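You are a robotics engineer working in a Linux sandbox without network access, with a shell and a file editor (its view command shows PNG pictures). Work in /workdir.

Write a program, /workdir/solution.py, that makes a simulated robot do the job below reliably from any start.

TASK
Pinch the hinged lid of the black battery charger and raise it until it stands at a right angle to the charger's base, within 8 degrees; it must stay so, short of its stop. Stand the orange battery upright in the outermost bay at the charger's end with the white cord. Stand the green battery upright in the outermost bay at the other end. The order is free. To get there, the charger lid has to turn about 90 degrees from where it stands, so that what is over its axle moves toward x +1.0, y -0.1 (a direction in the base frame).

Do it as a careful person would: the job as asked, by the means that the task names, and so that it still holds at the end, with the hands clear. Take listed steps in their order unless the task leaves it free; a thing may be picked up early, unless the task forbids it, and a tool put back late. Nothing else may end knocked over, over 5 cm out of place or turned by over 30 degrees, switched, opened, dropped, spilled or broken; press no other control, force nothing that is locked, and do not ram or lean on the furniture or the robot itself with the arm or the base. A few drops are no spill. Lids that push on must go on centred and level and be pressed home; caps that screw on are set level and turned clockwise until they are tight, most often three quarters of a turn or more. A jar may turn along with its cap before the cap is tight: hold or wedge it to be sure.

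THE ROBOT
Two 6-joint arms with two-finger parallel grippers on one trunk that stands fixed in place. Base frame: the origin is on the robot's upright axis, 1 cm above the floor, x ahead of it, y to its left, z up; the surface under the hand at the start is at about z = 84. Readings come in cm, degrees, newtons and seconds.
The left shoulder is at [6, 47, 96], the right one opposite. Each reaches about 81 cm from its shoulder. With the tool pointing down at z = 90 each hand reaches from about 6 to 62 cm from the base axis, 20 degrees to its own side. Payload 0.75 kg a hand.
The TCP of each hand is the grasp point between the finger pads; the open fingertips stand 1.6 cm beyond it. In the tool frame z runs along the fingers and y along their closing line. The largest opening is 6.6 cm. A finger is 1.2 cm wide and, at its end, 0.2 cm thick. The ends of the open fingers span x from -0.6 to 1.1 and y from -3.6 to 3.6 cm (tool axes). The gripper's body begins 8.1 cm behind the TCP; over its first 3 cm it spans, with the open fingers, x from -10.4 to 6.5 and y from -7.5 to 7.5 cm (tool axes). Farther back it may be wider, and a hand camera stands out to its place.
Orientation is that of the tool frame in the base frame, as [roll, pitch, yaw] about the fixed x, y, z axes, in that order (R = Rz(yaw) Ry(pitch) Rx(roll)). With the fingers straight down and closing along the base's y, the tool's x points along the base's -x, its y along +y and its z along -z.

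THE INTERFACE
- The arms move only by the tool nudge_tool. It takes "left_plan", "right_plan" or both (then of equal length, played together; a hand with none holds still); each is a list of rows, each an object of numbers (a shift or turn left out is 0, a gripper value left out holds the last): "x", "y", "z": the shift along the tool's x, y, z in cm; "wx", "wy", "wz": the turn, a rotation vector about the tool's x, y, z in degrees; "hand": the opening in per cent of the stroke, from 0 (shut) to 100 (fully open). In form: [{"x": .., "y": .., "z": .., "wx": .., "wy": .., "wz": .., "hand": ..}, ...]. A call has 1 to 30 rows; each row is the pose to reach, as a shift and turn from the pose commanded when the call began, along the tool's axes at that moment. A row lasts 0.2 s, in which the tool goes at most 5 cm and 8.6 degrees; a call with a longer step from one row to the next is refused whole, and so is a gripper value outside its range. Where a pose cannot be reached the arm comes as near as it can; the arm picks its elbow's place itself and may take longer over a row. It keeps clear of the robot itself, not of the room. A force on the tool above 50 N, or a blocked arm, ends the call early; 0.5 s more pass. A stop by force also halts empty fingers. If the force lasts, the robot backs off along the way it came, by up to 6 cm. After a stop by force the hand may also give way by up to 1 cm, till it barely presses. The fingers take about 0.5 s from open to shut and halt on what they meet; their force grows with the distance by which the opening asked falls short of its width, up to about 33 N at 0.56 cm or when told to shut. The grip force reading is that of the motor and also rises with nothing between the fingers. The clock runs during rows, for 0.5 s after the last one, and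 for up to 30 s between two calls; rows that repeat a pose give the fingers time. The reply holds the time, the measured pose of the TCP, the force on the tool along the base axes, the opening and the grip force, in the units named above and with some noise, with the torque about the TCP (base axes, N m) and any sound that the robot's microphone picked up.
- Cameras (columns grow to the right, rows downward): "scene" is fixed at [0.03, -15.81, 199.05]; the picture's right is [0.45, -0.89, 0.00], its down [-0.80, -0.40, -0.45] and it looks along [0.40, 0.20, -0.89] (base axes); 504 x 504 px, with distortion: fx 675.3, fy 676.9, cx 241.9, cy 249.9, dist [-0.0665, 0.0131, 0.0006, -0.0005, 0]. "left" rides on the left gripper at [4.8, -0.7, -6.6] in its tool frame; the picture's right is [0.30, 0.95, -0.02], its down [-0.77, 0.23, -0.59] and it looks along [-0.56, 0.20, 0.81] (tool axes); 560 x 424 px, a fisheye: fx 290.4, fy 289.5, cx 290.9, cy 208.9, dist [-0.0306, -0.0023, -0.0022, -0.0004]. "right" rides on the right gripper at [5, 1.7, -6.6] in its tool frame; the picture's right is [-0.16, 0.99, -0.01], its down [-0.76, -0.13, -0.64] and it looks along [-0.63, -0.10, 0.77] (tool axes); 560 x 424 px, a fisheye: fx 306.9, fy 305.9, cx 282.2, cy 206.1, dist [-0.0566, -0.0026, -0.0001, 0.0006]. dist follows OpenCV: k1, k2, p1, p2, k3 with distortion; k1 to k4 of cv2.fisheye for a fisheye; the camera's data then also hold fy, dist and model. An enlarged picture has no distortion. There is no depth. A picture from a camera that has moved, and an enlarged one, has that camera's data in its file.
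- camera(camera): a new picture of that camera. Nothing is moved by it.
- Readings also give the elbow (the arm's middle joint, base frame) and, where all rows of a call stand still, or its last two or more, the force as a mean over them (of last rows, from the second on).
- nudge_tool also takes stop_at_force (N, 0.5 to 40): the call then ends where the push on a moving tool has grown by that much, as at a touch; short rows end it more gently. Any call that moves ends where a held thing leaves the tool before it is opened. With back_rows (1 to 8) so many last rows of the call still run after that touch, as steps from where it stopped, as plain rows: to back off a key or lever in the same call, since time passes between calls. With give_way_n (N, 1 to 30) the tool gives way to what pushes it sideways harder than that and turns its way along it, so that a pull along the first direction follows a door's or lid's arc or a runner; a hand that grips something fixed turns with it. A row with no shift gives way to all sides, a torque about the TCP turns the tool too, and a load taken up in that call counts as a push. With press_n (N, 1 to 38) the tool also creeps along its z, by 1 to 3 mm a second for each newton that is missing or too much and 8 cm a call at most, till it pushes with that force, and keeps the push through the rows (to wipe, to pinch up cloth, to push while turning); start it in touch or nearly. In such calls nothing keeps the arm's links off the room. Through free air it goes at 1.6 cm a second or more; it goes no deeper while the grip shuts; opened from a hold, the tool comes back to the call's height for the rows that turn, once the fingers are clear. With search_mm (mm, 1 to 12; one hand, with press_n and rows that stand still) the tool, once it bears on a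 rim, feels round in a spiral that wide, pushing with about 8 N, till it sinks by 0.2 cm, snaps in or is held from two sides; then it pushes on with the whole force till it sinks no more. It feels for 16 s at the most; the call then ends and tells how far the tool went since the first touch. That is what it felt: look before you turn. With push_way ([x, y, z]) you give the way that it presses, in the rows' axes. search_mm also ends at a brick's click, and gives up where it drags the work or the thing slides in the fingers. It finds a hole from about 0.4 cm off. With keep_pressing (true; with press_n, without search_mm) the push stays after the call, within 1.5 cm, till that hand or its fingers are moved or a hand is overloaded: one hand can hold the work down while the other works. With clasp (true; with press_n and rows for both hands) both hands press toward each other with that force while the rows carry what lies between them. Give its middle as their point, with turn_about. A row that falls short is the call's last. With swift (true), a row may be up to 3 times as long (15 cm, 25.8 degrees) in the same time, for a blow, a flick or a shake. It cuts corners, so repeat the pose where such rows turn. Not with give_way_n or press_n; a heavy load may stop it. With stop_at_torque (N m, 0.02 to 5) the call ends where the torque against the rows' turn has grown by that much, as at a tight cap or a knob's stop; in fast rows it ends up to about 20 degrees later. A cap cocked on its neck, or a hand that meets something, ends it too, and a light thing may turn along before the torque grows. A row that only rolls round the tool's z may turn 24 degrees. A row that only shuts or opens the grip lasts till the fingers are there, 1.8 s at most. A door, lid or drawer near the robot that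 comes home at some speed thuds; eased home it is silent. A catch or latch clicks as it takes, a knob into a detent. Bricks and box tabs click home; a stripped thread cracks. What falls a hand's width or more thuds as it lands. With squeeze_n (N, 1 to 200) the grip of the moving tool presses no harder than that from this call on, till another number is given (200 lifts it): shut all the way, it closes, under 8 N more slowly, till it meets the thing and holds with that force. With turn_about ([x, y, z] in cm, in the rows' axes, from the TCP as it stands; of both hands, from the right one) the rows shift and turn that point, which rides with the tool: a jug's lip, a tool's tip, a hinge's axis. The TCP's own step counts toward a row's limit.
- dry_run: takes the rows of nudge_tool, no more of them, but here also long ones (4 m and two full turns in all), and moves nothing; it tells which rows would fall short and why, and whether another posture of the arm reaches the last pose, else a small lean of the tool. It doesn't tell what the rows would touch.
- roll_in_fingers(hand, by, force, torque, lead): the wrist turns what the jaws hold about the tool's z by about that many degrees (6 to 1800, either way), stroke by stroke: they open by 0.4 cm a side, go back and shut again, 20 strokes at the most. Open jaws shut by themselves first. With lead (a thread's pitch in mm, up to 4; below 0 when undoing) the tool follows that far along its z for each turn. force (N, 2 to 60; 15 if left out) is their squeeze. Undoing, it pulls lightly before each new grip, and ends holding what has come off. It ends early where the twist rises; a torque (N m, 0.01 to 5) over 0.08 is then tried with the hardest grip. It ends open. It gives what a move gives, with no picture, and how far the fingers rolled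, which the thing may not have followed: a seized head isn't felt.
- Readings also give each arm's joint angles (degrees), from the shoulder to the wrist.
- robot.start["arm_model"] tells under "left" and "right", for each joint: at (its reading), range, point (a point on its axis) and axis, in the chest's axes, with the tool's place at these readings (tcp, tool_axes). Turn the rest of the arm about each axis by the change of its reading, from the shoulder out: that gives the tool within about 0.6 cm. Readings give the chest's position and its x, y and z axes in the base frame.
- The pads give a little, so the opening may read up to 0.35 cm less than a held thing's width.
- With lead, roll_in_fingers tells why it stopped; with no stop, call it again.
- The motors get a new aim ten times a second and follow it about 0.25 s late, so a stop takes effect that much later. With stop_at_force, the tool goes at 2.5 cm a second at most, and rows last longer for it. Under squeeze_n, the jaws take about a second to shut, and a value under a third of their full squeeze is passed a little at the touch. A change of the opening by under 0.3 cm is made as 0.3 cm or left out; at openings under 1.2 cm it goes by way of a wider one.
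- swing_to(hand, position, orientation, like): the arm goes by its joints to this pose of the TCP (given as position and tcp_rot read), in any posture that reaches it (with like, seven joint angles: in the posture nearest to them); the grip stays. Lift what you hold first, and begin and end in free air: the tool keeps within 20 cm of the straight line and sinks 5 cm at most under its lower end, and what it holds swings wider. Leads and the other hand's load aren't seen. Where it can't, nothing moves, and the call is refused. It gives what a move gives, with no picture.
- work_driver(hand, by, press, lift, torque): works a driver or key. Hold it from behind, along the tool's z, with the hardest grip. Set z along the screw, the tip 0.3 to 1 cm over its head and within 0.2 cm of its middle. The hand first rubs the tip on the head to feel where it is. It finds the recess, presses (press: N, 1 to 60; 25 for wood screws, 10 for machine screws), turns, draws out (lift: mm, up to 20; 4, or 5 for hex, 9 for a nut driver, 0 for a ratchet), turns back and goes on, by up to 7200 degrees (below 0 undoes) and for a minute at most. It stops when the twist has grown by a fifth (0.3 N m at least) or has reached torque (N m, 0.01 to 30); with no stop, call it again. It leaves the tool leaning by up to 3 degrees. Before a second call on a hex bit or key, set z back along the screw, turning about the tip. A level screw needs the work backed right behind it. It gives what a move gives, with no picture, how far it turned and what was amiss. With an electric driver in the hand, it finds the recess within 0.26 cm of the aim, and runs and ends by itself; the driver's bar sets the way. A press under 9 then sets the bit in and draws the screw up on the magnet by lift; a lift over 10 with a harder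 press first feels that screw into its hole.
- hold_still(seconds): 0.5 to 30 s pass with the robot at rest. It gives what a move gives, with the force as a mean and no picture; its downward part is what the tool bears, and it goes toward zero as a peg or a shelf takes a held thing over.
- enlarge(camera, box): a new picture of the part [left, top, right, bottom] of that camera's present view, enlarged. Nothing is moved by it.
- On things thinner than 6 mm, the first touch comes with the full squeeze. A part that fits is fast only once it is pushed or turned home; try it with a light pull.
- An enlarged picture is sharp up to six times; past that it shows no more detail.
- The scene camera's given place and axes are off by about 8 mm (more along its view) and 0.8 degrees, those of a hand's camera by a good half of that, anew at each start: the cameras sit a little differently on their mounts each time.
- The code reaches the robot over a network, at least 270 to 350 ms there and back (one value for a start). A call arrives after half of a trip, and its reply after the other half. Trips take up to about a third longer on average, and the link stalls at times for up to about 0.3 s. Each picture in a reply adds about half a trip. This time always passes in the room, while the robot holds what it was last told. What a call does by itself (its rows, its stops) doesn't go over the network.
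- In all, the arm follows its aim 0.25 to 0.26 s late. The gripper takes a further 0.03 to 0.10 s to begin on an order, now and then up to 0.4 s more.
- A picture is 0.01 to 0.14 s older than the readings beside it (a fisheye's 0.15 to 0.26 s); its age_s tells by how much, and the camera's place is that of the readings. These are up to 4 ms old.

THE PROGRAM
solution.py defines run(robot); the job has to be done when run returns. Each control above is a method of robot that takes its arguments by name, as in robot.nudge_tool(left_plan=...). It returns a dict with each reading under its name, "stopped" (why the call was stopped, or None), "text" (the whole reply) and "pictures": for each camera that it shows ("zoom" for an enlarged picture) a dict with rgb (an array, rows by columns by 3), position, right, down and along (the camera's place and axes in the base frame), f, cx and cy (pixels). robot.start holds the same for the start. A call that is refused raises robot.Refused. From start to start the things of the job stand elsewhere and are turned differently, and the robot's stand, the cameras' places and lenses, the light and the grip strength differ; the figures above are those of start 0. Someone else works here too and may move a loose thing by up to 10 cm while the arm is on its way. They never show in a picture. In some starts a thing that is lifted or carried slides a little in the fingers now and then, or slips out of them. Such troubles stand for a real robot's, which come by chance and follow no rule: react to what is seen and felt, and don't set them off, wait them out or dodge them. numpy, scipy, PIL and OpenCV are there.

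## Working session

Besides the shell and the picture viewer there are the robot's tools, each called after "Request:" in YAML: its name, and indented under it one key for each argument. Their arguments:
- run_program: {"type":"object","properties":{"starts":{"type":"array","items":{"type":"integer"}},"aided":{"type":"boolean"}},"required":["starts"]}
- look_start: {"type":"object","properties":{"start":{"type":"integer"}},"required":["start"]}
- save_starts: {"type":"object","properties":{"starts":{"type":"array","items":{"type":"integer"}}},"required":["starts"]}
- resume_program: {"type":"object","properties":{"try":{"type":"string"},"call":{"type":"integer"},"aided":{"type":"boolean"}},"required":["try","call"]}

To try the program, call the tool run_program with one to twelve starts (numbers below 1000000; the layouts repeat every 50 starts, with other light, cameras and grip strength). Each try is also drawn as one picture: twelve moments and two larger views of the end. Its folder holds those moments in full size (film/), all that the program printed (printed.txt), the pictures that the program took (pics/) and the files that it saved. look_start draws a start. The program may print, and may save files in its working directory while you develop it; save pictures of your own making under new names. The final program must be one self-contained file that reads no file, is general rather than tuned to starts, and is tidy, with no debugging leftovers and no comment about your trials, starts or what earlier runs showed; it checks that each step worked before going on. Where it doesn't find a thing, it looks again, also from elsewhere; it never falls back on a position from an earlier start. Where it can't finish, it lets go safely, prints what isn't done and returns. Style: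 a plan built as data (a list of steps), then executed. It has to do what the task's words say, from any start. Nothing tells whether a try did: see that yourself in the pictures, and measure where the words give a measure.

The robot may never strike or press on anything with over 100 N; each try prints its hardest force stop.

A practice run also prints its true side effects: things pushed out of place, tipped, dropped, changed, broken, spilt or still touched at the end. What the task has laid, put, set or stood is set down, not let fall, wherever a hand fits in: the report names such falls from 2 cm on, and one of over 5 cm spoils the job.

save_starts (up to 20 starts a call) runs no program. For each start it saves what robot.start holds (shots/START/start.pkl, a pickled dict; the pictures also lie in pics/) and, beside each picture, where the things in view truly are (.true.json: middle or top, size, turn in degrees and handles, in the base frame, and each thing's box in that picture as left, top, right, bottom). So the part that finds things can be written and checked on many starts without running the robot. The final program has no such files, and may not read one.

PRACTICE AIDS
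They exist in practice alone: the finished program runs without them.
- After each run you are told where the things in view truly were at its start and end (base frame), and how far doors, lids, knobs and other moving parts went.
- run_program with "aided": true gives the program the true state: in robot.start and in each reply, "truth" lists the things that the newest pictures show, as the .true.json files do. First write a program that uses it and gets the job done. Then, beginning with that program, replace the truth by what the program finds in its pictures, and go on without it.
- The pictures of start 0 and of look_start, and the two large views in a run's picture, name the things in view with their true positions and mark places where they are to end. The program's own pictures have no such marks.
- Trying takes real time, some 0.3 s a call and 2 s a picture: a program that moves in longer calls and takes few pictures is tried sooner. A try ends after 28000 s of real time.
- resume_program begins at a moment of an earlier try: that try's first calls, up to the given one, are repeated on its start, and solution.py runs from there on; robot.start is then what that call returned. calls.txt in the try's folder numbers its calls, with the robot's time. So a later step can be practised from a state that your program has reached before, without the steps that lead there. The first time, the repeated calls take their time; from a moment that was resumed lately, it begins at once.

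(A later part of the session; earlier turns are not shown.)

Request:
run_program:
  starts: [7040,7141,7220,7306,7448,7544,7621,7733,7815,7928,8037,8103]

```text
start 7040: the program ran to its end; ended at 437 s after 213 calls; force stops 0; side effects: none; picture: runs/027_start7040/film.png
truly, at the start (base frame, cm): charger lid middle [52.6, 0.9, 91.8], turned to -0.0 degrees (shut 0.0, open 100.0); rechargeable battery middle [46.4, 10.8, 87.1], turned 11.0 degrees; first charger bay top [51.8, 4.5, 85.8], turned -92.0 degrees; rechargeable battery middle [49.8, -12.0, 87.1], turned -18.0 degrees; fourth charger bay top [51.5, -2.7, 85.8], turned -92.0 degrees; battery charger cord middle [54.5, -3.8, 87.9]; battery charger plug middle [57.1, -9.3, 86.7], turned -93.0 degrees; battery charger middle [51.7, 0.9, 88.0], turned -92.0 degrees; torch switch middle [66.6, -18.0, 89.4], slid to 0.0 (shut 0.0, open 0.8); torch crank middle [67.7, -12.1, 91.1], turned to 0.0 degrees (shut 0.0, open 360.0); soap flaker crank middle [65.3, -37.7, 94.4], turned to 0.0 degrees (shut 0.0, open 360.0); dynamo torch middle [68.1, -15.5, 87.1], turned -121.0 degrees
truly, at the end (base frame, cm): charger lid middle [55.8, 0.6, 94.6], turned to 87.2 degrees (shut 0.0, open 100.0); rechargeable battery middle [52.5, 4.6, 88.3], turned 17.0 degrees; first charger bay top [52.5, 4.6, 85.8], turned -95.0 degrees; rechargeable battery middle [51.9, -2.5, 88.3], turned 13.0 degrees; fourth charger bay top [51.9, -2.6, 85.8], turned -95.0 degrees; soap flaker crank middle [65.3, -37.7, 94.4], turned to 0.0 degrees (shut 0.0, open 360.0); first charger contact middle [55.4, 4.3, 95.5], slid to -0.0 (shut 0.0, open 0.4); fourth charger contact middle [54.7, -2.9,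 95.5], slid to -0.0 (shut 0.0, open 0.4); battery charger plug middle [57.2, -9.3, 86.7], turned -94.0 degrees; second charger contact middle [55.1, 1.9, 95.5], slid to -0.0 (shut 0.0, open 0.4); third charger contact middle [54.9, -0.5, 95.5], slid to -0.0 (shut 0.0, open 0.4); battery charger cord middle [54.9, -3.9, 87.9]; battery charger middle [52.2, 1.0, 88.0], turned -95.0 degrees; torch switch middle [66.6, -18.0, 89.4], slid to 0.0 (shut 0.0, open 0.8)
truly, parts that move: charger lid turns from 0 (shut) to 100 (open) degrees: -0 at the start, -0 to 87.3 on the way, 87.2 at the end; torch switch slides from 0 (shut) to 8 (open) mm: 0 at the start, 0 to 0 on the way, 0 at the end; torch crank turns from 0 (shut) to 360 (open) degrees: 0 at the start, 0 to 0 on the way, 0 at the end; soap flaker crank turns from 0 (shut) to 360 (open) degrees: 0 at the start, 0 to 0 on the way, 0 at the end; flake drawer slides from 0 (shut) to 80 (open) mm: 0 at the start, 0 to 0 on the way, 0 at the end; stain spray trigger turns from 0 (shut) to 18 (open) degrees: -0 at the start, -0 to -0 on the way, -0 at the end; fourth charger contact slides from 0 (shut) to 4 (open) mm: -0 at the start, -0 to -0 on the way, -0 at the end; first charger contact slides from 0 (shut) to 4 (open) mm: -0 at the start, -0 to -0 on the way, -0 at the end

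start 7141: the program ran to its end; ended at 406 s after 207 calls; force stops 0; side effects: none; picture: runs/027_start7141/film.png
truly, at the start (base frame, cm): charger lid middle [49.4, -6.1, 91.5], turned to -0.0 degrees (shut 0.0, open 100.0); rechargeable battery middle [33.9, 16.0, 86.9], turned 29.0 degrees; first charger bay top [48.2, -2.5, 85.5], turned -86.0 degrees; rechargeable battery middle [32.0, -17.6, 86.9], turned -90.0 degrees; fourth charger bay top [48.6, -9.7, 85.5], turned -86.0 degrees; battery charger middle [48.4, -6.1, 87.8], turned -86.0 degrees; battery charger cord middle [51.8, -10.6, 87.6]; battery charger plug middle [54.9, -15.7, 86.5], turned -87.0 degrees; torch crank middle [64.8, -21.2, 90.8], turned to 0.0 degrees (shut 0.0, open 360.0)
truly, at the end (base frame, cm): charger lid middle [52.1, -6.0, 94.3], turned to 89.3 degrees (shut 0.0, open 100.0); rechargeable battery middle [48.2, -2.5, 88.1], turned 36.0 degrees; first charger bay top [48.2, -2.6, 85.5], turned -88.0 degrees; rechargeable battery middle [48.5, -9.7, 88.1], turned -62.0 degrees; fourth charger bay top [48.5, -9.8, 85.5], turned -88.0 degrees; fourth charger contact middle [51.5, -9.6, 95.3], slid to -0.0 (shut 0.0, open 0.4); third charger contact middle [51.4, -7.2, 95.3], slid to -0.0 (shut 0.0, open 0.4); battery charger plug middle [54.8, -15.7, 86.5], turned -87.0 degrees; battery charger cord middle [51.7, -10.6, 87.6]; second charger contact middle [51.3, -4.8, 95.3], slid to -0.0 (shut 0.0, open 0.4); battery charger middle [48.4, -6.2, 87.8], turned -88.0 degrees; first charger contact middle [51.2, -2.4, 95.3], slid to -0.0 (shut 0.0, open 0.4); soap flaker crank middle [66.0, -43.1, 94.1], turned to 0.0 degrees (shut 0.0, open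 360.0); torch crank middle [64.8, -21.2, 90.8], turned to 0.0 degrees (shut 0.0, open 360.0)
truly, parts that move: charger lid turns from 0 (shut) to 100 (open) degrees: -0 at the start, -0 to 89.4 on the way, 89.3 at the end; torch crank turns from 0 (shut) to 360 (open) degrees: 0 at the start, 0 to 0 on the way, 0 at the end; torch switch slides from 0 (shut) to 8 (open) mm: 0 at the start, 0 to 0 on the way, 0 at the end; first charger contact slides from 0 (shut) to 4 (open) mm: -0 at the start, -0 to -0 on the way, -0 at the end; soap flaker crank turns from 0 (shut) to 360 (open) degrees: 0 at the start, 0 to 0 on the way, 0 at the end; stain spray trigger turns from 0 (shut) to 18 (open) degrees: -0 at the start, -0 to -0 on the way, -0 at the end; peg jaw turns from 0 (shut) to 20 (open) degrees: -0 at the start, -0 to -0 on the way, -0 at the end; peg jaw turns from 0 (shut) to 20 (open) degrees: -0 at the start, -0 to -0 on the way, -0 at the end

start 7220: the program ran to its end; ended at 459 s after 235 calls; force stops 0; side effects: none; picture: runs/027_start7220/film.png
truly, at the start (base frame, cm): charger lid middle [45.9, 4.1, 93.0], turned to -0.0 degrees (shut 0.0, open 100.0); rechargeable battery middle [31.0, 21.0, 88.3], turned -26.0 degrees; first charger bay top [45.1, 7.8, 87.0], turned -93.0 degrees; rechargeable battery middle [39.4, -16.8, 88.3], turned -170.0 degrees; fourth charger bay top [44.8, 0.6, 87.0], turned -93.0 degrees; battery charger cord middle [47.7, -0.5, 89.1]; battery charger middle [45.0, 4.2, 89.2], turned -93.0 degrees; battery charger plug middle [50.1, -5.7, 87.9], turned -93.0 degrees; torch crank middle [58.7, -7.6, 92.2], turned to 0.0 degrees (shut 0.0, open 360.0); torch switch middle [63.8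, -10.8, 90.6], slid to 0.0 (shut 0.0, open 0.8); dynamo torch middle [62.0, -8.5, 88.3], turned -52.0 degrees; soap flaker crank middle [58.5, -34.5, 95.6], turned to 0.0 degrees (shut 0.0, open 360.0)
truly, at the end (base frame, cm): charger lid middle [48.7, 4.0, 95.8], turned to 89.2 degrees (shut 0.0, open 100.0); rechargeable battery middle [45.1, 7.9, 89.5], turned 10.0 degrees; first charger bay top [45.2, 7.8, 87.0], turned -92.0 degrees; rechargeable battery middle [44.8, 0.7, 89.5], turned -120.0 degrees; fourth charger bay top [44.9, 0.6, 87.0], turned -92.0 degrees; soap flaker crank middle [58.5, -34.5, 95.6], turned to 0.0 degrees (shut 0.0, open 360.0); first charger contact middle [48.1, 7.7, 96.7], slid to -0.0 (shut 0.0, open 0.4); second charger contact middle [48.0, 5.3, 96.7], slid to -0.0 (shut 0.0, open 0.4); third charger contact middle [47.9, 2.9, 96.7], slid to -0.0 (shut 0.0, open 0.4); battery charger middle [45.0, 4.2, 89.2], turned -92.0 degrees; battery charger plug middle [50.6, -6.1, 87.8], turned -95.0 degrees; fourth charger contact middle [47.8, 0.5, 96.7], slid to -0.0 (shut 0.0, open 0.4); grater drum middle [67.2, -34.9, 99.3], turned to 0.0 degrees (shut 0.0, open 360.0); battery charger cord middle [47.8, -0.6, 88.5]; torch crank middle [58.7, -7.6, 92.2], turned to 0.0 degrees (shut 0.0, open 360.0); flake drawer middle [66.3, -34.9, 88.5], slid to 0.0 (shut 0.0, open 8.0)
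truly, parts that move: charger lid turns from 0 (shut) to 100 (open) degrees: -0 at the start, -0 to 89.3 on the way, 89.2 at the end; torch crank turns from 0 (shut) to 360 (open) degrees: 0 at the start, 0 to 0 on the way, 0 at the end; torch switch slides from 0 (shut) to 8 (open) mm: 0 at the start, 0 to 0 on the way, 0 at the end; soap flaker crank turns from 0 (shut) to 360 (open) degrees: 0 at the start, 0 to 0 on the way, 0 at the end; grater drum turns from 0 (shut) to 360 (open) degrees: 0 at the start, 0 to 0 on the way, 0 at the end; flake drawer slides from 0 (shut) to 80 (open) mm: 0 at the start, 0 to 0 on the way, 0 at the end; fourth charger contact slides from 0 (shut) to 4 (open) mm: -0 at the start, -0 to -0 on the way, -0 at the end; second charger contact slides from 0 (shut) to 4 (open) mm: -0 at the start, -0 to -0 on the way, -0 at the end

start 7306: the program ran to its end; ended at 404 s after 193 calls; force stops 0; side effects: none; picture: runs/027_start7306/film.png
truly, at the start (base frame, cm): charger lid middle [45.1, 0.9, 92.0], turned to -0.0 degrees (shut 0.0, open 100.0); rechargeable battery middle [40.9, 26.5, 87.3], turned -166.0 degrees; rechargeable battery middle [32.1, -12.6, 87.3], turned -178.0 degrees; fourth charger bay top [44.2, -2.7, 86.0], turned -89.0 degrees; battery charger cord middle [47.3, -3.7, 88.1]; battery charger middle [44.1, 0.9, 88.2], turned -89.0 degrees; battery charger plug middle [50.2, -9.0, 86.9], turned -89.0 degrees; torch switch middle [59.1, -11.5, 89.6], slid to 0.0 (shut 0.0, open 0.8); torch crank middle [60.9, -5.8, 91.3], turned to 0.0 degrees (shut 0.0, open 360.0); dynamo torch middle [60.8, -9.2, 87.3], turned -128.0 degrees; linen napkin middle [63.9, 14.3, 84.9], its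 own corners [[49.8, 25.6, 84.8], [52.6, 0.2, 84.8], [77.9, 3.2, 84.8], [75.0, 28.1, 84.8]], 98% lying open
truly, at the end (base frame, cm): charger lid middle [48.0, 1.0, 94.8], turned to 88.6 degrees (shut 0.0, open 100.0); rechargeable battery middle [44.2, 4.6, 88.5], turned -165.0 degrees; first charger bay top [44.3, 4.6, 86.0], turned -90.0 degrees; rechargeable battery middle [44.3, -2.5, 88.5], turned -153.0 degrees; fourth charger bay top [44.3, -2.6, 86.0], turned -90.0 degrees; first charger contact middle [47.2, 4.6, 95.7], slid to -0.0 (shut 0.0, open 0.4); soap flaker crank middle [60.1, -36.8, 94.6], turned to 0.0 degrees (shut 0.0, open 360.0); fourth charger contact middle [47.2, -2.6, 95.7], slid to -0.0 (shut 0.0, open 0.4); second charger contact middle [47.2, 2.2, 95.7], slid to -0.0 (shut 0.0, open 0.4); battery charger plug middle [50.2, -9.0, 86.9], turned -90.0 degrees; third charger contact middle [47.2, -0.2, 95.7], slid to -0.0 (shut 0.0, open 0.4); battery charger cord middle [47.4, -3.7, 88.1]; battery charger middle [44.3, 1.0, 88.2], turned -90.0 degrees; torch switch middle [59.1, -11.5, 89.6], slid to 0.0 (shut 0.0, open 0.8); scrubbing brush middle [51.5, 59.2, 86.7], turned -34.0 degrees; dynamo torch middle [60.8, -9.2, 87.3], turned -128.0 degrees
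truly, parts that move: charger lid turns from 0 (shut) to 100 (open) degrees: -0 at the start, -0 to 88.7 on the way, 88.6 at the end; torch switch slides from 0 (shut) to 8 (open) mm: 0 at the start, 0 to 0 on the way, 0 at the end; torch crank turns from 0 (shut) to 360 (open) degrees: 0 at the start, 0 to 0 on the way, 0 at the end; soap flaker crank turns from 0 (shut) to 360 (open) degrees: 0 at the start, 0 to 0 on the way, 0 at the end; stain spray trigger turns from 0 (shut) to 18 (open) degrees: -0 at the start, -0 to -0 on the way, -0 at the end; peg jaw turns from 0 (shut) to 20 (open) degrees: -0 at the start, -0 to -0 on the way, -0 at the end; fourth charger contact slides from 0 (shut) to 4 (open) mm: -0 at the start, -0 to -0 on the way, -0 at the end; first charger contact slides from 0 (shut) to 4 (open) mm: -0 at the start, -0 to -0 on the way, -0 at the end

start 7448: the program ran to its end; ended at 444 s after 238 calls; force stops 0; side effects: none; picture: runs/027_start7448/film.png
truly, at the start (base frame, cm): charger lid middle [53.2, 8.8, 91.6], turned to -0.0 degrees (shut 0.0, open 100.0); rechargeable battery middle [35.0, 13.6, 86.9], turned 141.0 degrees; first charger bay top [51.8, 12.3, 85.6], turned -84.0 degrees; rechargeable battery middle [35.3, -11.2, 86.9], turned -14.0 degrees; fourth charger bay top [52.6, 5.1, 85.6], turned -84.0 degrees; battery charger cord middle [55.8, 4.7, 88.5]; battery charger middle [52.2, 8.7, 87.8], turned -84.0 degrees; battery charger plug middle [57.4, -0.9, 86.4], turned -91.0 degrees
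truly, at the end (base frame, cm): charger lid middle [56.3, 9.2, 94.4], turned to 90.3 degrees (shut 0.0, open 100.0); rechargeable battery middle [52.1, 12.5, 88.1], turned 176.0 degrees; first charger bay top [52.2, 12.4, 85.6], turned -84.0 degrees; rechargeable battery middle [52.9, 5.3, 88.1], turned 8.0 degrees; fourth charger bay top [52.9, 5.3, 85.6], turned -84.0 degrees; first charger contact middle [55.2, 12.7, 95.3], slid to -0.0 (shut 0.0, open 0.4); second charger contact middle [55.4, 10.4, 95.3], slid to -0.0 (shut 0.0, open 0.4); third charger contact middle [55.7, 8.0, 95.3], slid to -0.0 (shut 0.0, open 0.4); battery charger middle [52.5, 8.9, 87.8], turned -84.0 degrees; fourth charger contact middle [55.9, 5.6, 95.3], slid to -0.0 (shut 0.0, open 0.4); battery charger cord middle [56.3, 4.8, 88.6]
truly, parts that move: charger lid turns from 0 (shut) to 100 (open) degrees: -0 at the start, -0 to 90.5 on the way, 90.3 at the end; torch crank turns from 0 (shut) to 360 (open) degrees: 0 at the start, 0 to 0 on the way, 0 at the end; soap flaker crank turns from 0 (shut) to 360 (open) degrees: 0 at the start, 0 to 0 on the way, 0 at the end; torch switch slides from 0 (shut) to 8 (open) mm: 0 at the start, 0 to 0 on the way, 0 at the end; flake drawer slides from 0 (shut) to 80 (open) mm: 0 at the start, 0 to 0 on the way, 0 at the end; first charger contact slides from 0 (shut) to 4 (open) mm: -0 at the start, -0 to -0 on the way, -0 at the end; fourth charger contact slides from 0 (shut) to 4 (open) mm: -0 at the start, -0 to -0 on the way, -0 at the end; second charger contact slides from 0 (shut) to 4 (open) mm: -0 at the start, -0 to -0 on the way, -0 at the end

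start 7544: the program ran to its end; ended at 495 s after 247 calls; force stops 0; side effects: none; picture: runs/027_start7544/film.png
truly, at the start (base frame, cm): charger lid middle [46.0, 3.6, 91.3], turned to -0.0 degrees (shut 0.0, open 100.0); rechargeable battery middle [39.2, 19.9, 86.7], turned 50.0 degrees; first charger bay top [44.8, 7.1, 85.3], turned -86.0 degrees; rechargeable battery middle [41.8, -4.5, 86.7], turned 120.0 degrees; battery charger middle [45.0, 3.5, 87.6], turned -86.0 degrees; battery charger cord middle [48.4, -0.9, 87.3]; battery charger plug middle [51.7, -6.0, 86.3], turned -86.0 degrees; torch switch middle [56.7, -14.8, 89.0], slid to 0.0 (shut 0.0, open 0.8); torch crank middle [58.4, -9.2, 90.6], turned to 0.0 degrees (shut 0.0, open 360.0); dynamo torch middle [58.4, -12.6, 86.6], turned -127.0 degrees; linen napkin middle [64.2, 17.7, 84.3], its own corners [[49.7, 28.4, 84.2], [53.6, 3.2, 84.2], [78.7, 7.2, 84.2], [74.7, 32.0, 84.2]], 98% lying open; soap flaker crank middle [62.6, -33.5, 93.9], turned to 0.0 degrees (shut 0.0, open 360.0)
truly, at the end (base frame, cm): charger lid middle [49.0, 3.6, 94.1], turned to 92.7 degrees (shut 0.0, open 100.0); rechargeable battery middle [45.0, 7.1, 87.9], turned 58.0 degrees; first charger bay top [45.1, 7.1, 85.3], turned -88.0 degrees; rechargeable battery middle [45.2, -0.1, 87.9], turned 160.0 degrees; fourth charger bay top [45.3, -0.1, 85.3], turned -88.0 degrees; first charger contact middle [48.3, 7.2, 95.1], slid to -0.0 (shut 0.0, open 0.4); second charger contact middle [48.3, 4.8, 95.1], slid to -0.0 (shut 0.0, open 0.4); soap flaker crank middle [62.6, -33.5, 93.9], turned to 0.0 degrees (shut 0.0, open 360.0); torch switch middle [56.7, -14.8, 89.0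], slid to 0.0 (shut 0.0, open 0.8); third charger contact middle [48.4, 2.4, 95.1], slid to -0.0 (shut 0.0, open 0.4); fourth charger contact middle [48.5, 0.0, 95.1], slid to -0.0 (shut 0.0, open 0.4); battery charger middle [45.2, 3.5, 87.6], turned -88.0 degrees; battery charger plug middle [51.6, -6.0, 86.3], turned -86.0 degrees; dynamo torch middle [58.4, -12.6, 86.6], turned -127.0 degrees; torch crank middle [58.4, -9.2, 90.6], turned to 0.0 degrees (shut 0.0, open 360.0); battery charger cord middle [48.4, -1.0, 87.2]
truly, parts that move: charger lid turns from 0 (shut) to 100 (open) degrees: -0 at the start, -0 to 92.7 on the way, 92.7 at the end; torch switch slides from 0 (shut) to 8 (open) mm: 0 at the start, 0 to 0 on the way, 0 at the end; torch crank turns from 0 (shut) to 360 (open) degrees: 0 at the start, 0 to 0 on the way, 0 at the end; soap flaker crank turns from 0 (shut) to 360 (open) degrees: 0 at the start, 0 to 0 on the way, 0 at the end; stain spray trigger turns from 0 (shut) to 18 (open) degrees: -0 at the start, -0 to -0 on the way, -0 at the end; first charger contact slides from 0 (shut) to 4 (open) mm: -0 at the start, -0 to -0 on the way, -0 at the end; flake drawer slides from 0 (shut) to 80 (open) mm: 0 at the start, 0 to 0 on the way, 0 at the end; fourth charger contact slides from 0 (shut) to 4 (open) mm: -0 at the start, -0 to -0 on the way, -0 at the end

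start 7621: the program ran to its end; ended at 391 s after 201 calls; force stops 0; side effects: none; picture: runs/027_start7621/film.png
truly, at the start (base frame, cm): charger lid middle [55.7, -3.1, 93.0], turned to -0.0 degrees (shut 0.0, open 100.0); rechargeable battery middle [51.7, 15.0, 88.3], turned 113.0 degrees; first charger bay top [54.5, 0.4, 87.0], turned -86.0 degrees; rechargeable battery middle [46.1, -24.0, 88.3], turned 97.0 degrees; fourth charger bay top [55.0, -6.8, 87.0], turned -86.0 degrees; battery charger cord middle [58.1, -7.6, 89.1]; battery charger middle [54.7, -3.2, 89.2], turned -86.0 degrees; battery charger plug middle [61.3, -12.7, 87.9], turned -86.0 degrees; torch crank middle [67.7, -9.1, 92.3], turned to 0.0 degrees (shut 0.0, open 360.0); torch switch middle [70.9, -14.1, 90.6], slid to 0.0 (shut 0.0, open 0.8)
truly, at the end (base frame, cm): charger lid middle [58.6, -3.1, 95.8], turned to 92.3 degrees (shut 0.0, open 100.0); rechargeable battery middle [54.4, 0.3, 89.5], turned 93.0 degrees; first charger bay top [54.5, 0.2, 87.0], turned -85.0 degrees; rechargeable battery middle [55.0, -7.1, 89.5], turned 100.0 degrees; fourth charger bay top [55.1, -7.0, 87.0], turned -85.0 degrees; fourth charger contact middle [58.2, -6.7, 96.8], slid to -0.0 (shut 0.0, open 0.4); third charger contact middle [58.0, -4.3, 96.8], slid to -0.0 (shut 0.0, open 0.4); battery charger cord middle [58.3, -7.9, 88.9]; battery charger plug middle [61.8, -13.0, 87.9], turned -86.0 degrees; second charger contact middle [57.8, -1.9, 96.8], slid to -0.0 (shut 0.0, open 0.4); battery charger middle [54.8, -3.4, 89.2], turned -85.0 degrees; first charger contact middle [57.6, 0.5, 96.8], slid to -0.0 (shut 0.0, open 0.4)
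truly, parts that move: charger lid turns from 0 (shut) to 100 (open) degrees: -0 at the start, -0 to 92.4 on the way, 92.3 at the end; torch crank turns from 0 (shut) to 360 (open) degrees: 0 at the start, 0 to 0 on the way, 0 at the end; torch switch slides from 0 (shut) to 8 (open) mm: 0 at the start, 0 to 0 on the way, 0 at the end; soap flaker crank turns from 0 (shut) to 360 (open) degrees: 0 at the start, 0 to 0 on the way, 0 at the end; stain spray trigger turns from 0 (shut) to 18 (open) degrees: -0 at the start, -0 to -0 on the way, -0 at the end; flake drawer slides from 0 (shut) to 80 (open) mm: 0 at the start, 0 to 0 on the way, 0 at the end; fourth charger contact slides from 0 (shut) to 4 (open) mm: -0 at the start, -0 to -0 on the way, -0 at the end; third charger contact slides from 0 (shut) to 4 (open) mm: -0 at the start, -0 to -0 on the way, -0 at the end

start 7733: the program ran to its end; ended at 389 s after 197 calls; force stops 0; side effects: none; picture: runs/027_start7733/film.png
truly, at the start (base frame, cm): charger lid middle [49.4, 3.4, 92.1], turned to -0.0 degrees (shut 0.0, open 100.0); rechargeable battery middle [39.8, 15.7, 87.5], turned -35.0 degrees; first charger bay top [48.9, 7.0, 86.1], turned -97.0 degrees; rechargeable battery middle [35.1, -0.4, 87.5], turned -163.0 degrees; fourth charger bay top [48.0, -0.1, 86.1], turned -97.0 degrees; battery charger cord middle [51.0, -1.5, 88.2]; battery charger plug middle [53.1, -7.1, 87.1], turned -97.0 degrees; battery charger middle [48.4, 3.5, 88.4], turned -97.0 degrees; torch crank middle [64.8, -6.7, 91.4], turned to 0.0 degrees (shut 0.0, open 360.0); torch switch middle [67.7, -11.9, 89.8], slid to 0.0 (shut 0.0, open 0.8)
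truly, at the end (base frame, cm): charger lid middle [52.3, 3.0, 94.9], turned to 89.7 degrees (shut 0.0, open 100.0); rechargeable battery middle [49.1, 6.9, 88.7], turned -25.0 degrees; first charger bay top [49.0, 7.0, 86.1], turned -98.0 degrees; rechargeable battery middle [48.1, 0.0, 88.7], turned -144.0 degrees; fourth charger bay top [48.1, -0.1, 86.1], turned -98.0 degrees; soap flaker crank middle [59.2, -36.1, 94.7], turned to 0.0 degrees (shut 0.0, open 360.0); first charger contact middle [52.0, 6.6, 95.9], slid to -0.0 (shut 0.0, open 0.4); second charger contact middle [51.7, 4.2, 95.9], slid to -0.0 (shut 0.0, open 0.4); third charger contact middle [51.4, 1.9, 95.9], slid to -0.0 (shut 0.0, open 0.4); battery charger plug middle [53.1, -7.1, 87.1], turned -97.0 degrees; fourth charger contact middle [51.1, -0.5, 95.9], slid to -0.0 (shut 0.0, open 0.4); battery charger middle [48.6, 3.4, 88.4], turned -98.0 degrees; battery charger cord middle [51.0, -1.6, 88.2]; flake drawer middle [66.9, -37.0, 87.6], slid to 0.0 (shut 0.0, open 8.0)
truly, parts that move: charger lid turns from 0 (shut) to 100 (open) degrees: -0 at the start, -0 to 89.8 on the way, 89.7 at the end; torch crank turns from 0 (shut) to 360 (open) degrees: 0 at the start, 0 to 0 on the way, 0 at the end; torch switch slides from 0 (shut) to 8 (open) mm: 0 at the start, 0 to 0 on the way, 0 at the end; flake drawer slides from 0 (shut) to 80 (open) mm: 0 at the start, 0 to 0 on the way, 0 at the end; soap flaker crank turns from 0 (shut) to 360 (open) degrees: 0 at the start, 0 to 0 on the way, 0 at the end; fourth charger contact slides from 0 (shut) to 4 (open) mm: -0 at the start, -0 to -0 on the way, -0 at the end; third charger contact slides from 0 (shut) to 4 (open) mm: -0 at the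 start, -0 to -0 on the way, -0 at the end; stain spray trigger turns from 0 (shut) to 18 (open) degrees: -0 at the start, -0 to -0 on the way, -0 at the end

start 7815: the program ran to its end; ended at 374 s after 181 calls; force stops 0; side effects: none; picture: runs/027_start7815/film.png
truly, at the start (base frame, cm): charger lid middle [42.6, 2.3, 93.0], turned to -0.0 degrees (shut 0.0, open 100.0); rechargeable battery middle [32.3, 26.0, 88.4], turned 140.0 degrees; first charger bay top [41.6, 5.9, 87.0], turned -90.0 degrees; rechargeable battery middle [34.8, -1.7, 88.4], turned 102.0 degrees; fourth charger bay top [41.6, -1.3, 87.0], turned -90.0 degrees; battery charger cord middle [44.7, -2.4, 89.1]; battery charger middle [41.6, 2.3, 89.3], turned -90.0 degrees; battery charger plug middle [47.5, -7.7, 88.0], turned -90.0 degrees; torch crank middle [55.9, -6.0, 92.3], turned to 0.0 degrees (shut 0.0, open 360.0); torch switch middle [60.0, -10.3, 90.7], slid to 0.0 (shut 0.0, open 0.8); dynamo torch middle [58.9, -7.7, 88.3], turned -66.0 degrees; linen napkin middle [61.6, 15.3, 86.0], its own corners [[47.7, 26.9, 85.9], [50.1, 1.5, 85.9], [75.4, 4.1, 85.9], [72.9, 29.0, 85.9]], 98% lying open; soap flaker crank middle [57.0, -35.7, 95.6], turned to 0.0 degrees (shut 0.0, open 360.0)
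truly, at the end (base frame, cm): charger lid middle [45.4, 2.3, 95.8], turned to 90.3 degrees (shut 0.0, open 100.0); rechargeable battery middle [41.8, 6.0, 89.6], turned 128.0 degrees; first charger bay top [41.7, 6.0, 87.0], turned -90.0 degrees; rechargeable battery middle [41.8, -1.2, 89.6], turned 108.0 degrees; fourth charger bay top [41.7, -1.2, 87.0], turned -90.0 degrees; soap flaker crank middle [57.0, -35.7, 95.6], turned to 0.0 degrees (shut 0.0, open 360.0); first charger contact middle [44.7, 5.9, 96.8], slid to -0.0 (shut 0.0, open 0.4); second charger contact middle [44.7, 3.5, 96.8], slid to -0.0 (shut 0.0, open 0.4); battery charger plug middle [47.5, -7.7, 88.0], turned -90.0 degrees; fourth charger contact middle [44.7, -1.3, 96.8], slid to -0.0 (shut 0.0, open 0.4); third charger contact middle [44.7, 1.1, 96.8], slid to -0.0 (shut 0.0, open 0.4); battery charger middle [41.7, 2.4, 89.3], turned -90.0 degrees; battery charger cord middle [44.8, -2.3, 89.1]; torch crank middle [55.9, -6.0, 92.3], turned to 0.0 degrees (shut 0.0, open 360.0); flake drawer middle [64.8, -35.7, 88.6], slid to 0.0 (shut 0.0, open 8.0); torch switch middle [60.0, -10.3, 90.7], slid to 0.0 (shut 0.0, open 0.8)
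truly, parts that move: charger lid turns from 0 (shut) to 100 (open) degrees: -0 at the start, -0 to 90.3 on the way, 90.3 at the end; torch crank turns from 0 (shut) to 360 (open) degrees: 0 at the start, 0 to 0 on the way, 0 at the end; torch switch slides from 0 (shut) to 8 (open) mm: 0 at the start, 0 to 0 on the way, 0 at the end; soap flaker crank turns from 0 (shut) to 360 (open) degrees: 0 at the start, 0 to 0 on the way, 0 at the end; flake drawer slides from 0 (shut) to 80 (open) mm: 0 at the start, 0 to 0 on the way, 0 at the end; stain spray trigger turns from 0 (shut) to 18 (open) degrees: -0 at the start, -0 to -0 on the way, -0 at the end; first charger contact slides from 0 (shut) to 4 (open) mm: -0 at the start, -0 to -0 on the way, -0 at the end; fourth charger contact slides from 0 (shut) to 4 (open) mm: -0 at the start, -0 to -0 on the way, -0 at the end

start 7928: the program ran to its end; ended at 375 s after 198 calls; force stops 0; side effects: none; picture: runs/027_start7928/film.png
truly, at the start (base frame, cm): charger lid middle [47.3, 4.6, 92.3], turned to -0.0 degrees (shut 0.0, open 100.0); rechargeable battery middle [29.5, 20.4, 87.7], turned -80.0 degrees; first charger bay top [46.0, 8.1, 86.3], turned -85.0 degrees; rechargeable battery middle [29.4, -6.8, 87.7], turned -10.0 degrees; fourth charger bay top [46.7, 0.9, 86.3], turned -85.0 degrees; battery charger middle [46.3, 4.5, 88.6], turned -85.0 degrees; battery charger cord middle [49.8, 0.1, 88.4]; battery charger plug middle [53.1, -4.9, 87.3], turned -85.0 degrees; torch crank middle [61.6, -2.5, 91.6], turned to 0.0 degrees (shut 0.0, open 360.0); torch switch middle [65.1, -7.3, 90.0], slid to 0.0 (shut 0.0, open 0.8); linen napkin middle [65.0, 19.2, 85.3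], its own corners [[50.2, 29.5, 85.2], [54.9, 4.4, 85.2], [79.8, 9.2, 85.2], [75.1, 33.9, 85.2]], 98% lying open; dynamo torch middle [64.3, -4.5, 87.6], turned -74.0 degrees
truly, at the end (base frame, cm): charger lid middle [50.2, 4.9, 95.1], turned to 89.5 degrees (shut 0.0, open 100.0); rechargeable battery middle [46.2, 8.1, 88.9], turned -83.0 degrees; first charger bay top [46.1, 8.2, 86.3], turned -85.0 degrees; rechargeable battery middle [46.7, 1.0, 88.9], turned 15.0 degrees; fourth charger bay top [46.7, 1.0, 86.3], turned -85.0 degrees; first charger contact middle [49.1, 8.5, 96.1], slid to -0.0 (shut 0.0, open 0.4); second charger contact middle [49.3, 6.1, 96.1], slid to -0.0 (shut 0.0, open 0.4); third charger contact middle [49.5, 3.7, 96.1], slid to -0.0 (shut 0.0, open 0.4); battery charger middle [46.4, 4.6, 88.6], turned -85.0 degrees; fourth charger contact middle [49.7, 1.3, 96.1], slid to -0.0 (shut 0.0, open 0.4); soap flaker crank middle [65.0, -32.0, 94.9], turned to 0.0 degrees (shut 0.0, open 360.0); battery charger plug middle [53.1, -4.9, 87.3], turned -86.0 degrees; battery charger cord middle [49.9, 0.2, 88.4]; scrubbing brush middle [51.4, 64.1, 87.0], turned -20.0 degrees
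truly, parts that move: charger lid turns from 0 (shut) to 100 (open) degrees: -0 at the start, -0 to 89.6 on the way, 89.5 at the end; torch crank turns from 0 (shut) to 360 (open) degrees: 0 at the start, 0 to 0 on the way, 0 at the end; torch switch slides from 0 (shut) to 8 (open) mm: 0 at the start, 0 to 0 on the way, 0 at the end; soap flaker crank turns from 0 (shut) to 360 (open) degrees: 0 at the start, 0 to 0 on the way, 0 at the end; stain spray trigger turns from 0 (shut) to 18 (open) degrees: -0 at the start, -0 to -0 on the way, -0 at the end; peg jaw turns from 0 (shut) to 20 (open) degrees: -0 at the start, -0 to -0 on the way, -0 at the end; first charger contact slides from 0 (shut) to 4 (open) mm: -0 at the start, -0 to -0 on the way, -0 at the end; fourth charger contact slides from 0 (shut) to 4 (open) mm: -0 at the start, -0 to -0 on the way, -0 at the end

start 8037: the program ran to its end; ended at 419 s after 210 calls; force stops 0; side effects: none; picture: runs/027_start8037/film.png
truly, at the start (base frame, cm): charger lid middle [45.6, 6.0, 91.8], turned to -0.0 degrees (shut 0.0, open 100.0); rechargeable battery middle [38.9, 16.4, 87.1], turned 127.0 degrees; first charger bay top [44.4, 9.5, 85.8], turned -86.0 degrees; rechargeable battery middle [43.0, -13.3, 87.1], turned -177.0 degrees; battery charger middle [44.6, 5.9, 88.0], turned -86.0 degrees; battery charger cord middle [48.0, 1.4, 87.9]; battery charger plug middle [51.1, -3.7, 86.7], turned -87.0 degrees; torch crank middle [61.6, -3.7, 91.1], turned to 0.0 degrees (shut 0.0, open 360.0); linen napkin middle [63.7, 20.1, 84.7], its own corners [[49.1, 30.8, 84.6], [53.2, 5.6, 84.6], [78.2, 9.8, 84.6], [74.2, 34.5, 84.6]], 98% lying open; torch switch middle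 [65.1, -8.5, 89.4], slid to 0.0 (shut 0.0, open 0.8); dynamo torch middle [64.3, -5.8, 87.1], turned -75.0 degrees; soap flaker crank middle [62.3, -31.1, 94.4], turned to 0.0 degrees (shut 0.0, open 360.0)
truly, at the end (base frame, cm): charger lid middle [48.9, 6.1, 94.6], turned to 88.0 degrees (shut 0.0, open 100.0); rechargeable battery middle [45.1, 9.5, 88.3], turned 142.0 degrees; first charger bay top [45.1, 9.5, 85.8], turned -87.0 degrees; rechargeable battery middle [45.4, 2.2, 88.3], turned -148.0 degrees; fourth charger bay top [45.5, 2.3, 85.8], turned -87.0 degrees; first charger contact middle [48.0, 9.7, 95.5], slid to -0.0 (shut 0.0, open 0.4); second charger contact middle [48.1, 7.3, 95.5], slid to -0.0 (shut 0.0, open 0.4); third charger contact middle [48.2, 4.9, 95.5], slid to -0.0 (shut 0.0, open 0.4); soap flaker crank middle [62.3, -31.1, 94.4], turned to 0.0 degrees (shut 0.0, open 360.0); battery charger middle [45.3, 5.9, 88.0], turned -87.0 degrees; fourth charger contact middle [48.4, 2.5, 95.5], slid to -0.0 (shut 0.0, open 0.4); battery charger plug middle [51.9, -3.9, 86.7], turned -89.0 degrees; battery charger cord middle [48.6, 1.4, 87.6]; linen napkin middle [63.7, 20.1, 84.7], its own corners [[49.1, 30.8, 84.6], [53.2, 5.6, 84.6], [78.2, 9.8, 84.6], [74.2, 34.5, 84.6]], 98% lying open
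truly, parts that move: charger lid turns from 0 (shut) to 100 (open) degrees: -0 at the start, -0 to 88.1 on the way, 88 at the end; torch crank turns from 0 (shut) to 360 (open) degrees: 0 at the start, 0 to 0 on the way, 0 at the end; torch switch slides from 0 (shut) to 8 (open) mm: 0 at the start, 0 to 0 on the way, 0 at the end; soap flaker crank turns from 0 (shut) to 360 (open) degrees: 0 at the start, 0 to 0 on the way, 0 at the end; flake drawer slides from 0 (shut) to 80 (open) mm: 0 at the start, 0 to 0 on the way, 0 at the end; stain spray trigger turns from 0 (shut) to 18 (open) degrees: -0 at the start, -0 to -0 on the way, -0 at the end; first charger contact slides from 0 (shut) to 4 (open) mm: -0 at the start, -0 to -0 on the way, -0 at the end; fourth charger contact slides from 0 (shut) to 4 (open) mm: -0 at the start, -0 to -0 on the way, -0 at the end

start 8103: the program ran to its end; ended at 413 s after 205 calls; force stops 0; side effects: none; picture: runs/027_start8103/film.png
truly, at the start (base frame, cm): charger lid middle [43.9, 7.9, 91.6], turned to -0.0 degrees (shut 0.0, open 100.0); rechargeable battery middle [27.9, 27.8, 86.9], turned 108.0 degrees; first charger bay top [42.9, 11.5, 85.6], turned -88.0 degrees; rechargeable battery middle [31.0, 6.3, 86.9], turned 163.0 degrees; fourth charger bay top [43.1, 4.3, 85.6], turned -88.0 degrees; battery charger cord middle [46.2, 3.3, 87.7]; battery charger middle [43.0, 7.9, 87.8], turned -88.0 degrees; battery charger plug middle [49.1, -2.0, 86.6], turned -89.0 degrees; torch crank middle [59.6, -5.9, 90.9], turned to 0.0 degrees (shut 0.0, open 360.0); linen napkin middle [62.6, 21.4, 84.5], its own corners [[48.5, 32.6, 84.5], [51.5, 7.2, 84.5], [76.7, 10.4, 84.5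], [73.6, 35.3, 84.5]], 98% lying open; torch switch middle [62.6, -11.0, 89.2], slid to 0.0 (shut 0.0, open 0.8); dynamo torch middle [62.1, -8.2, 86.9], turned -80.0 degrees; stain spray trigger middle [78.8, 29.0, 102.7], turned to -0.0 degrees (shut 0.0, open 18.0); soap flaker crank middle [59.2, -29.7, 94.2], turned to 0.0 degrees (shut 0.0, open 360.0)
truly, at the end (base frame, cm): charger lid middle [47.0, 7.9, 94.4], turned to 91.2 degrees (shut 0.0, open 100.0); rechargeable battery middle [43.3, 11.5, 88.1], turned 106.0 degrees; first charger bay top [43.2, 11.5, 85.6], turned -90.0 degrees; rechargeable battery middle [43.3, 4.4, 88.1], turned -169.0 degrees; fourth charger bay top [43.2, 4.3, 85.6], turned -90.0 degrees; first charger contact middle [46.3, 11.5, 95.4], slid to -0.0 (shut 0.0, open 0.4); second charger contact middle [46.3, 9.1, 95.4], slid to -0.0 (shut 0.0, open 0.4); third charger contact middle [46.3, 6.7, 95.4], slid to -0.0 (shut 0.0, open 0.4); soap flaker crank middle [59.2, -29.7, 94.2], turned to 0.0 degrees (shut 0.0, open 360.0); fourth charger contact middle [46.3, 4.3, 95.4], slid to -0.0 (shut 0.0, open 0.4); battery charger middle [43.2, 7.9, 87.8], turned -90.0 degrees; battery charger cord middle [46.2, 3.2, 87.6]; battery charger plug middle [49.0, -2.0, 86.6], turned -90.0 degrees; linen napkin middle [62.6, 21.4, 84.5], its own corners [[48.5, 32.6, 84.5], [51.5, 7.2, 84.5], [76.7, 10.4, 84.5], [73.6, 35.3, 84.5]], 98% lying open; torch crank middle [59.6, -5.9, 90.9], turned to 0.0 degrees (shut 0.0, open 360.0); torch switch middle [62.6, -11.0, 89.2], slid to 0.0 (shut 0.0, open 0.8)
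truly, parts that move: charger lid turns from 0 (shut) to 100 (open) degrees: -0 at the start, -0 to 91.2 on the way, 91.2 at the end; torch crank turns from 0 (shut) to 360 (open) degrees: 0 at the start, 0 to 0 on the way, 0 at the end; torch switch slides from 0 (shut) to 8 (open) mm: 0 at the start, 0 to 0 on the way, 0 at the end; stain spray trigger turns from 0 (shut) to 18 (open) degrees: -0 at the start, -0 to -0 on the way, -0 at the end; soap flaker crank turns from 0 (shut) to 360 (open) degrees: 0 at the start, 0 to 0 on the way, 0 at the end; flake drawer slides from 0 (shut) to 80 (open) mm: 0 at the start, 0 to 0 on the way, 0 at the end; peg jaw turns from 0 (shut) to 20 (open) degrees: -0 at the start, -0 to -0 on the way, -0 at the end; sprayer trigger button slides from 0 (shut) to 4 (open) mm: -0 at the start, -0 to -0 on the way, -0 at the end
```

```bash
cd /workdir && md5sum solution.py && wc -l solution.py && python -c "import ast;ast.parse(open('solution.py').read());print('ok')" && ls runs | tail -14 && ls runs/027_start7544 && grep -n -i -E "open\(|truth|imwrite|\.save\(|pickle" solution.py
```

```text
6d70b3eaf821d296754cfcee2672ff9e  solution.py
1614 solution.py
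ok
025_start5602
026_start5344
027_start7040
027_start7141
027_start7220
027_start7306
027_start7448
027_start7544
027_start7621
027_start7733
027_start7815
027_start7928
027_start8037
027_start8103
calls.txt
film
film.png
pics
printed.txt
solution.py
```

View /workdir/runs/027_start7544/film.png

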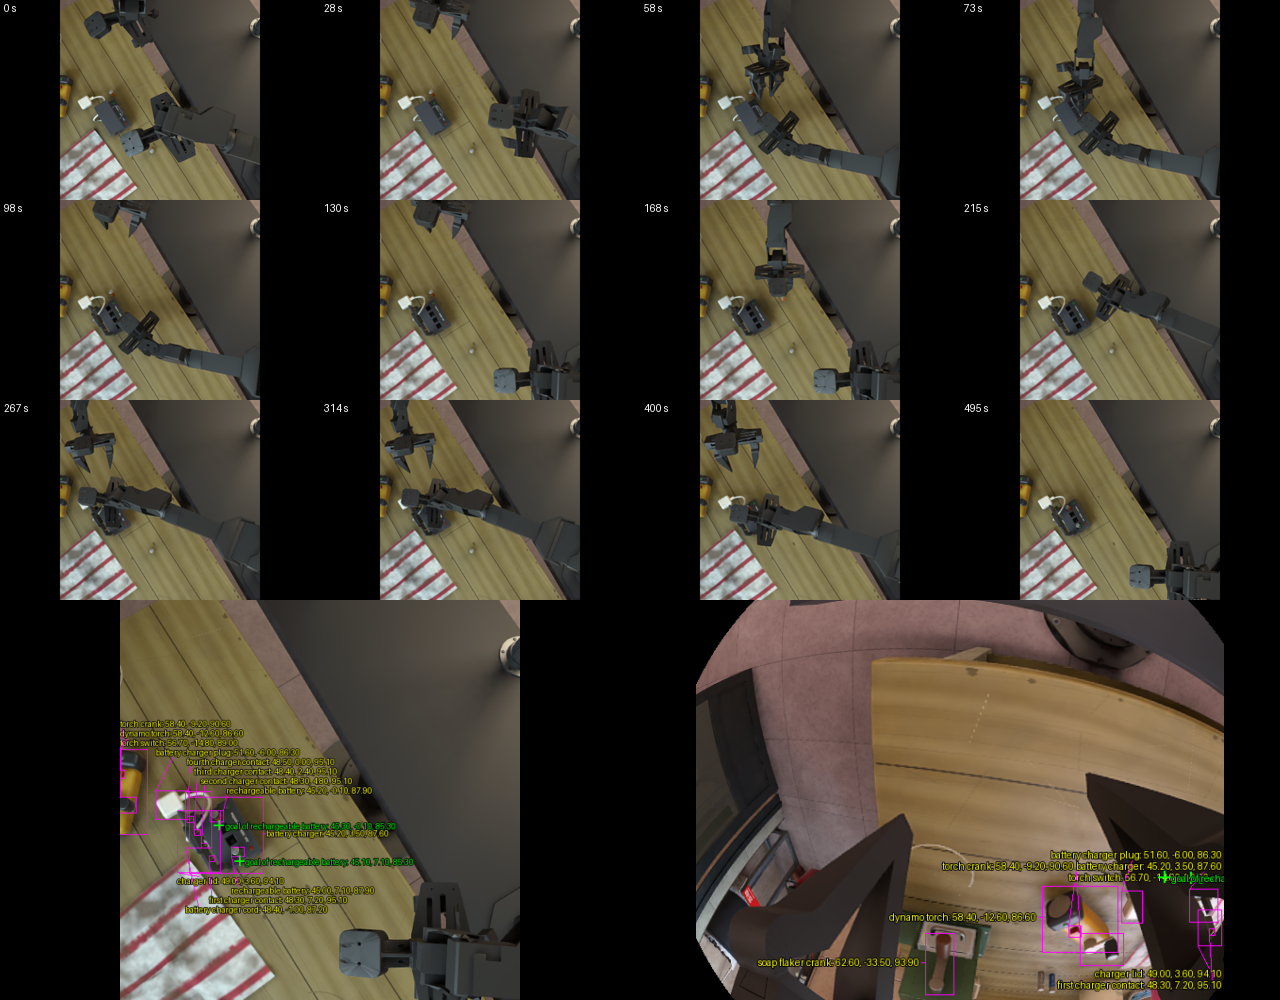

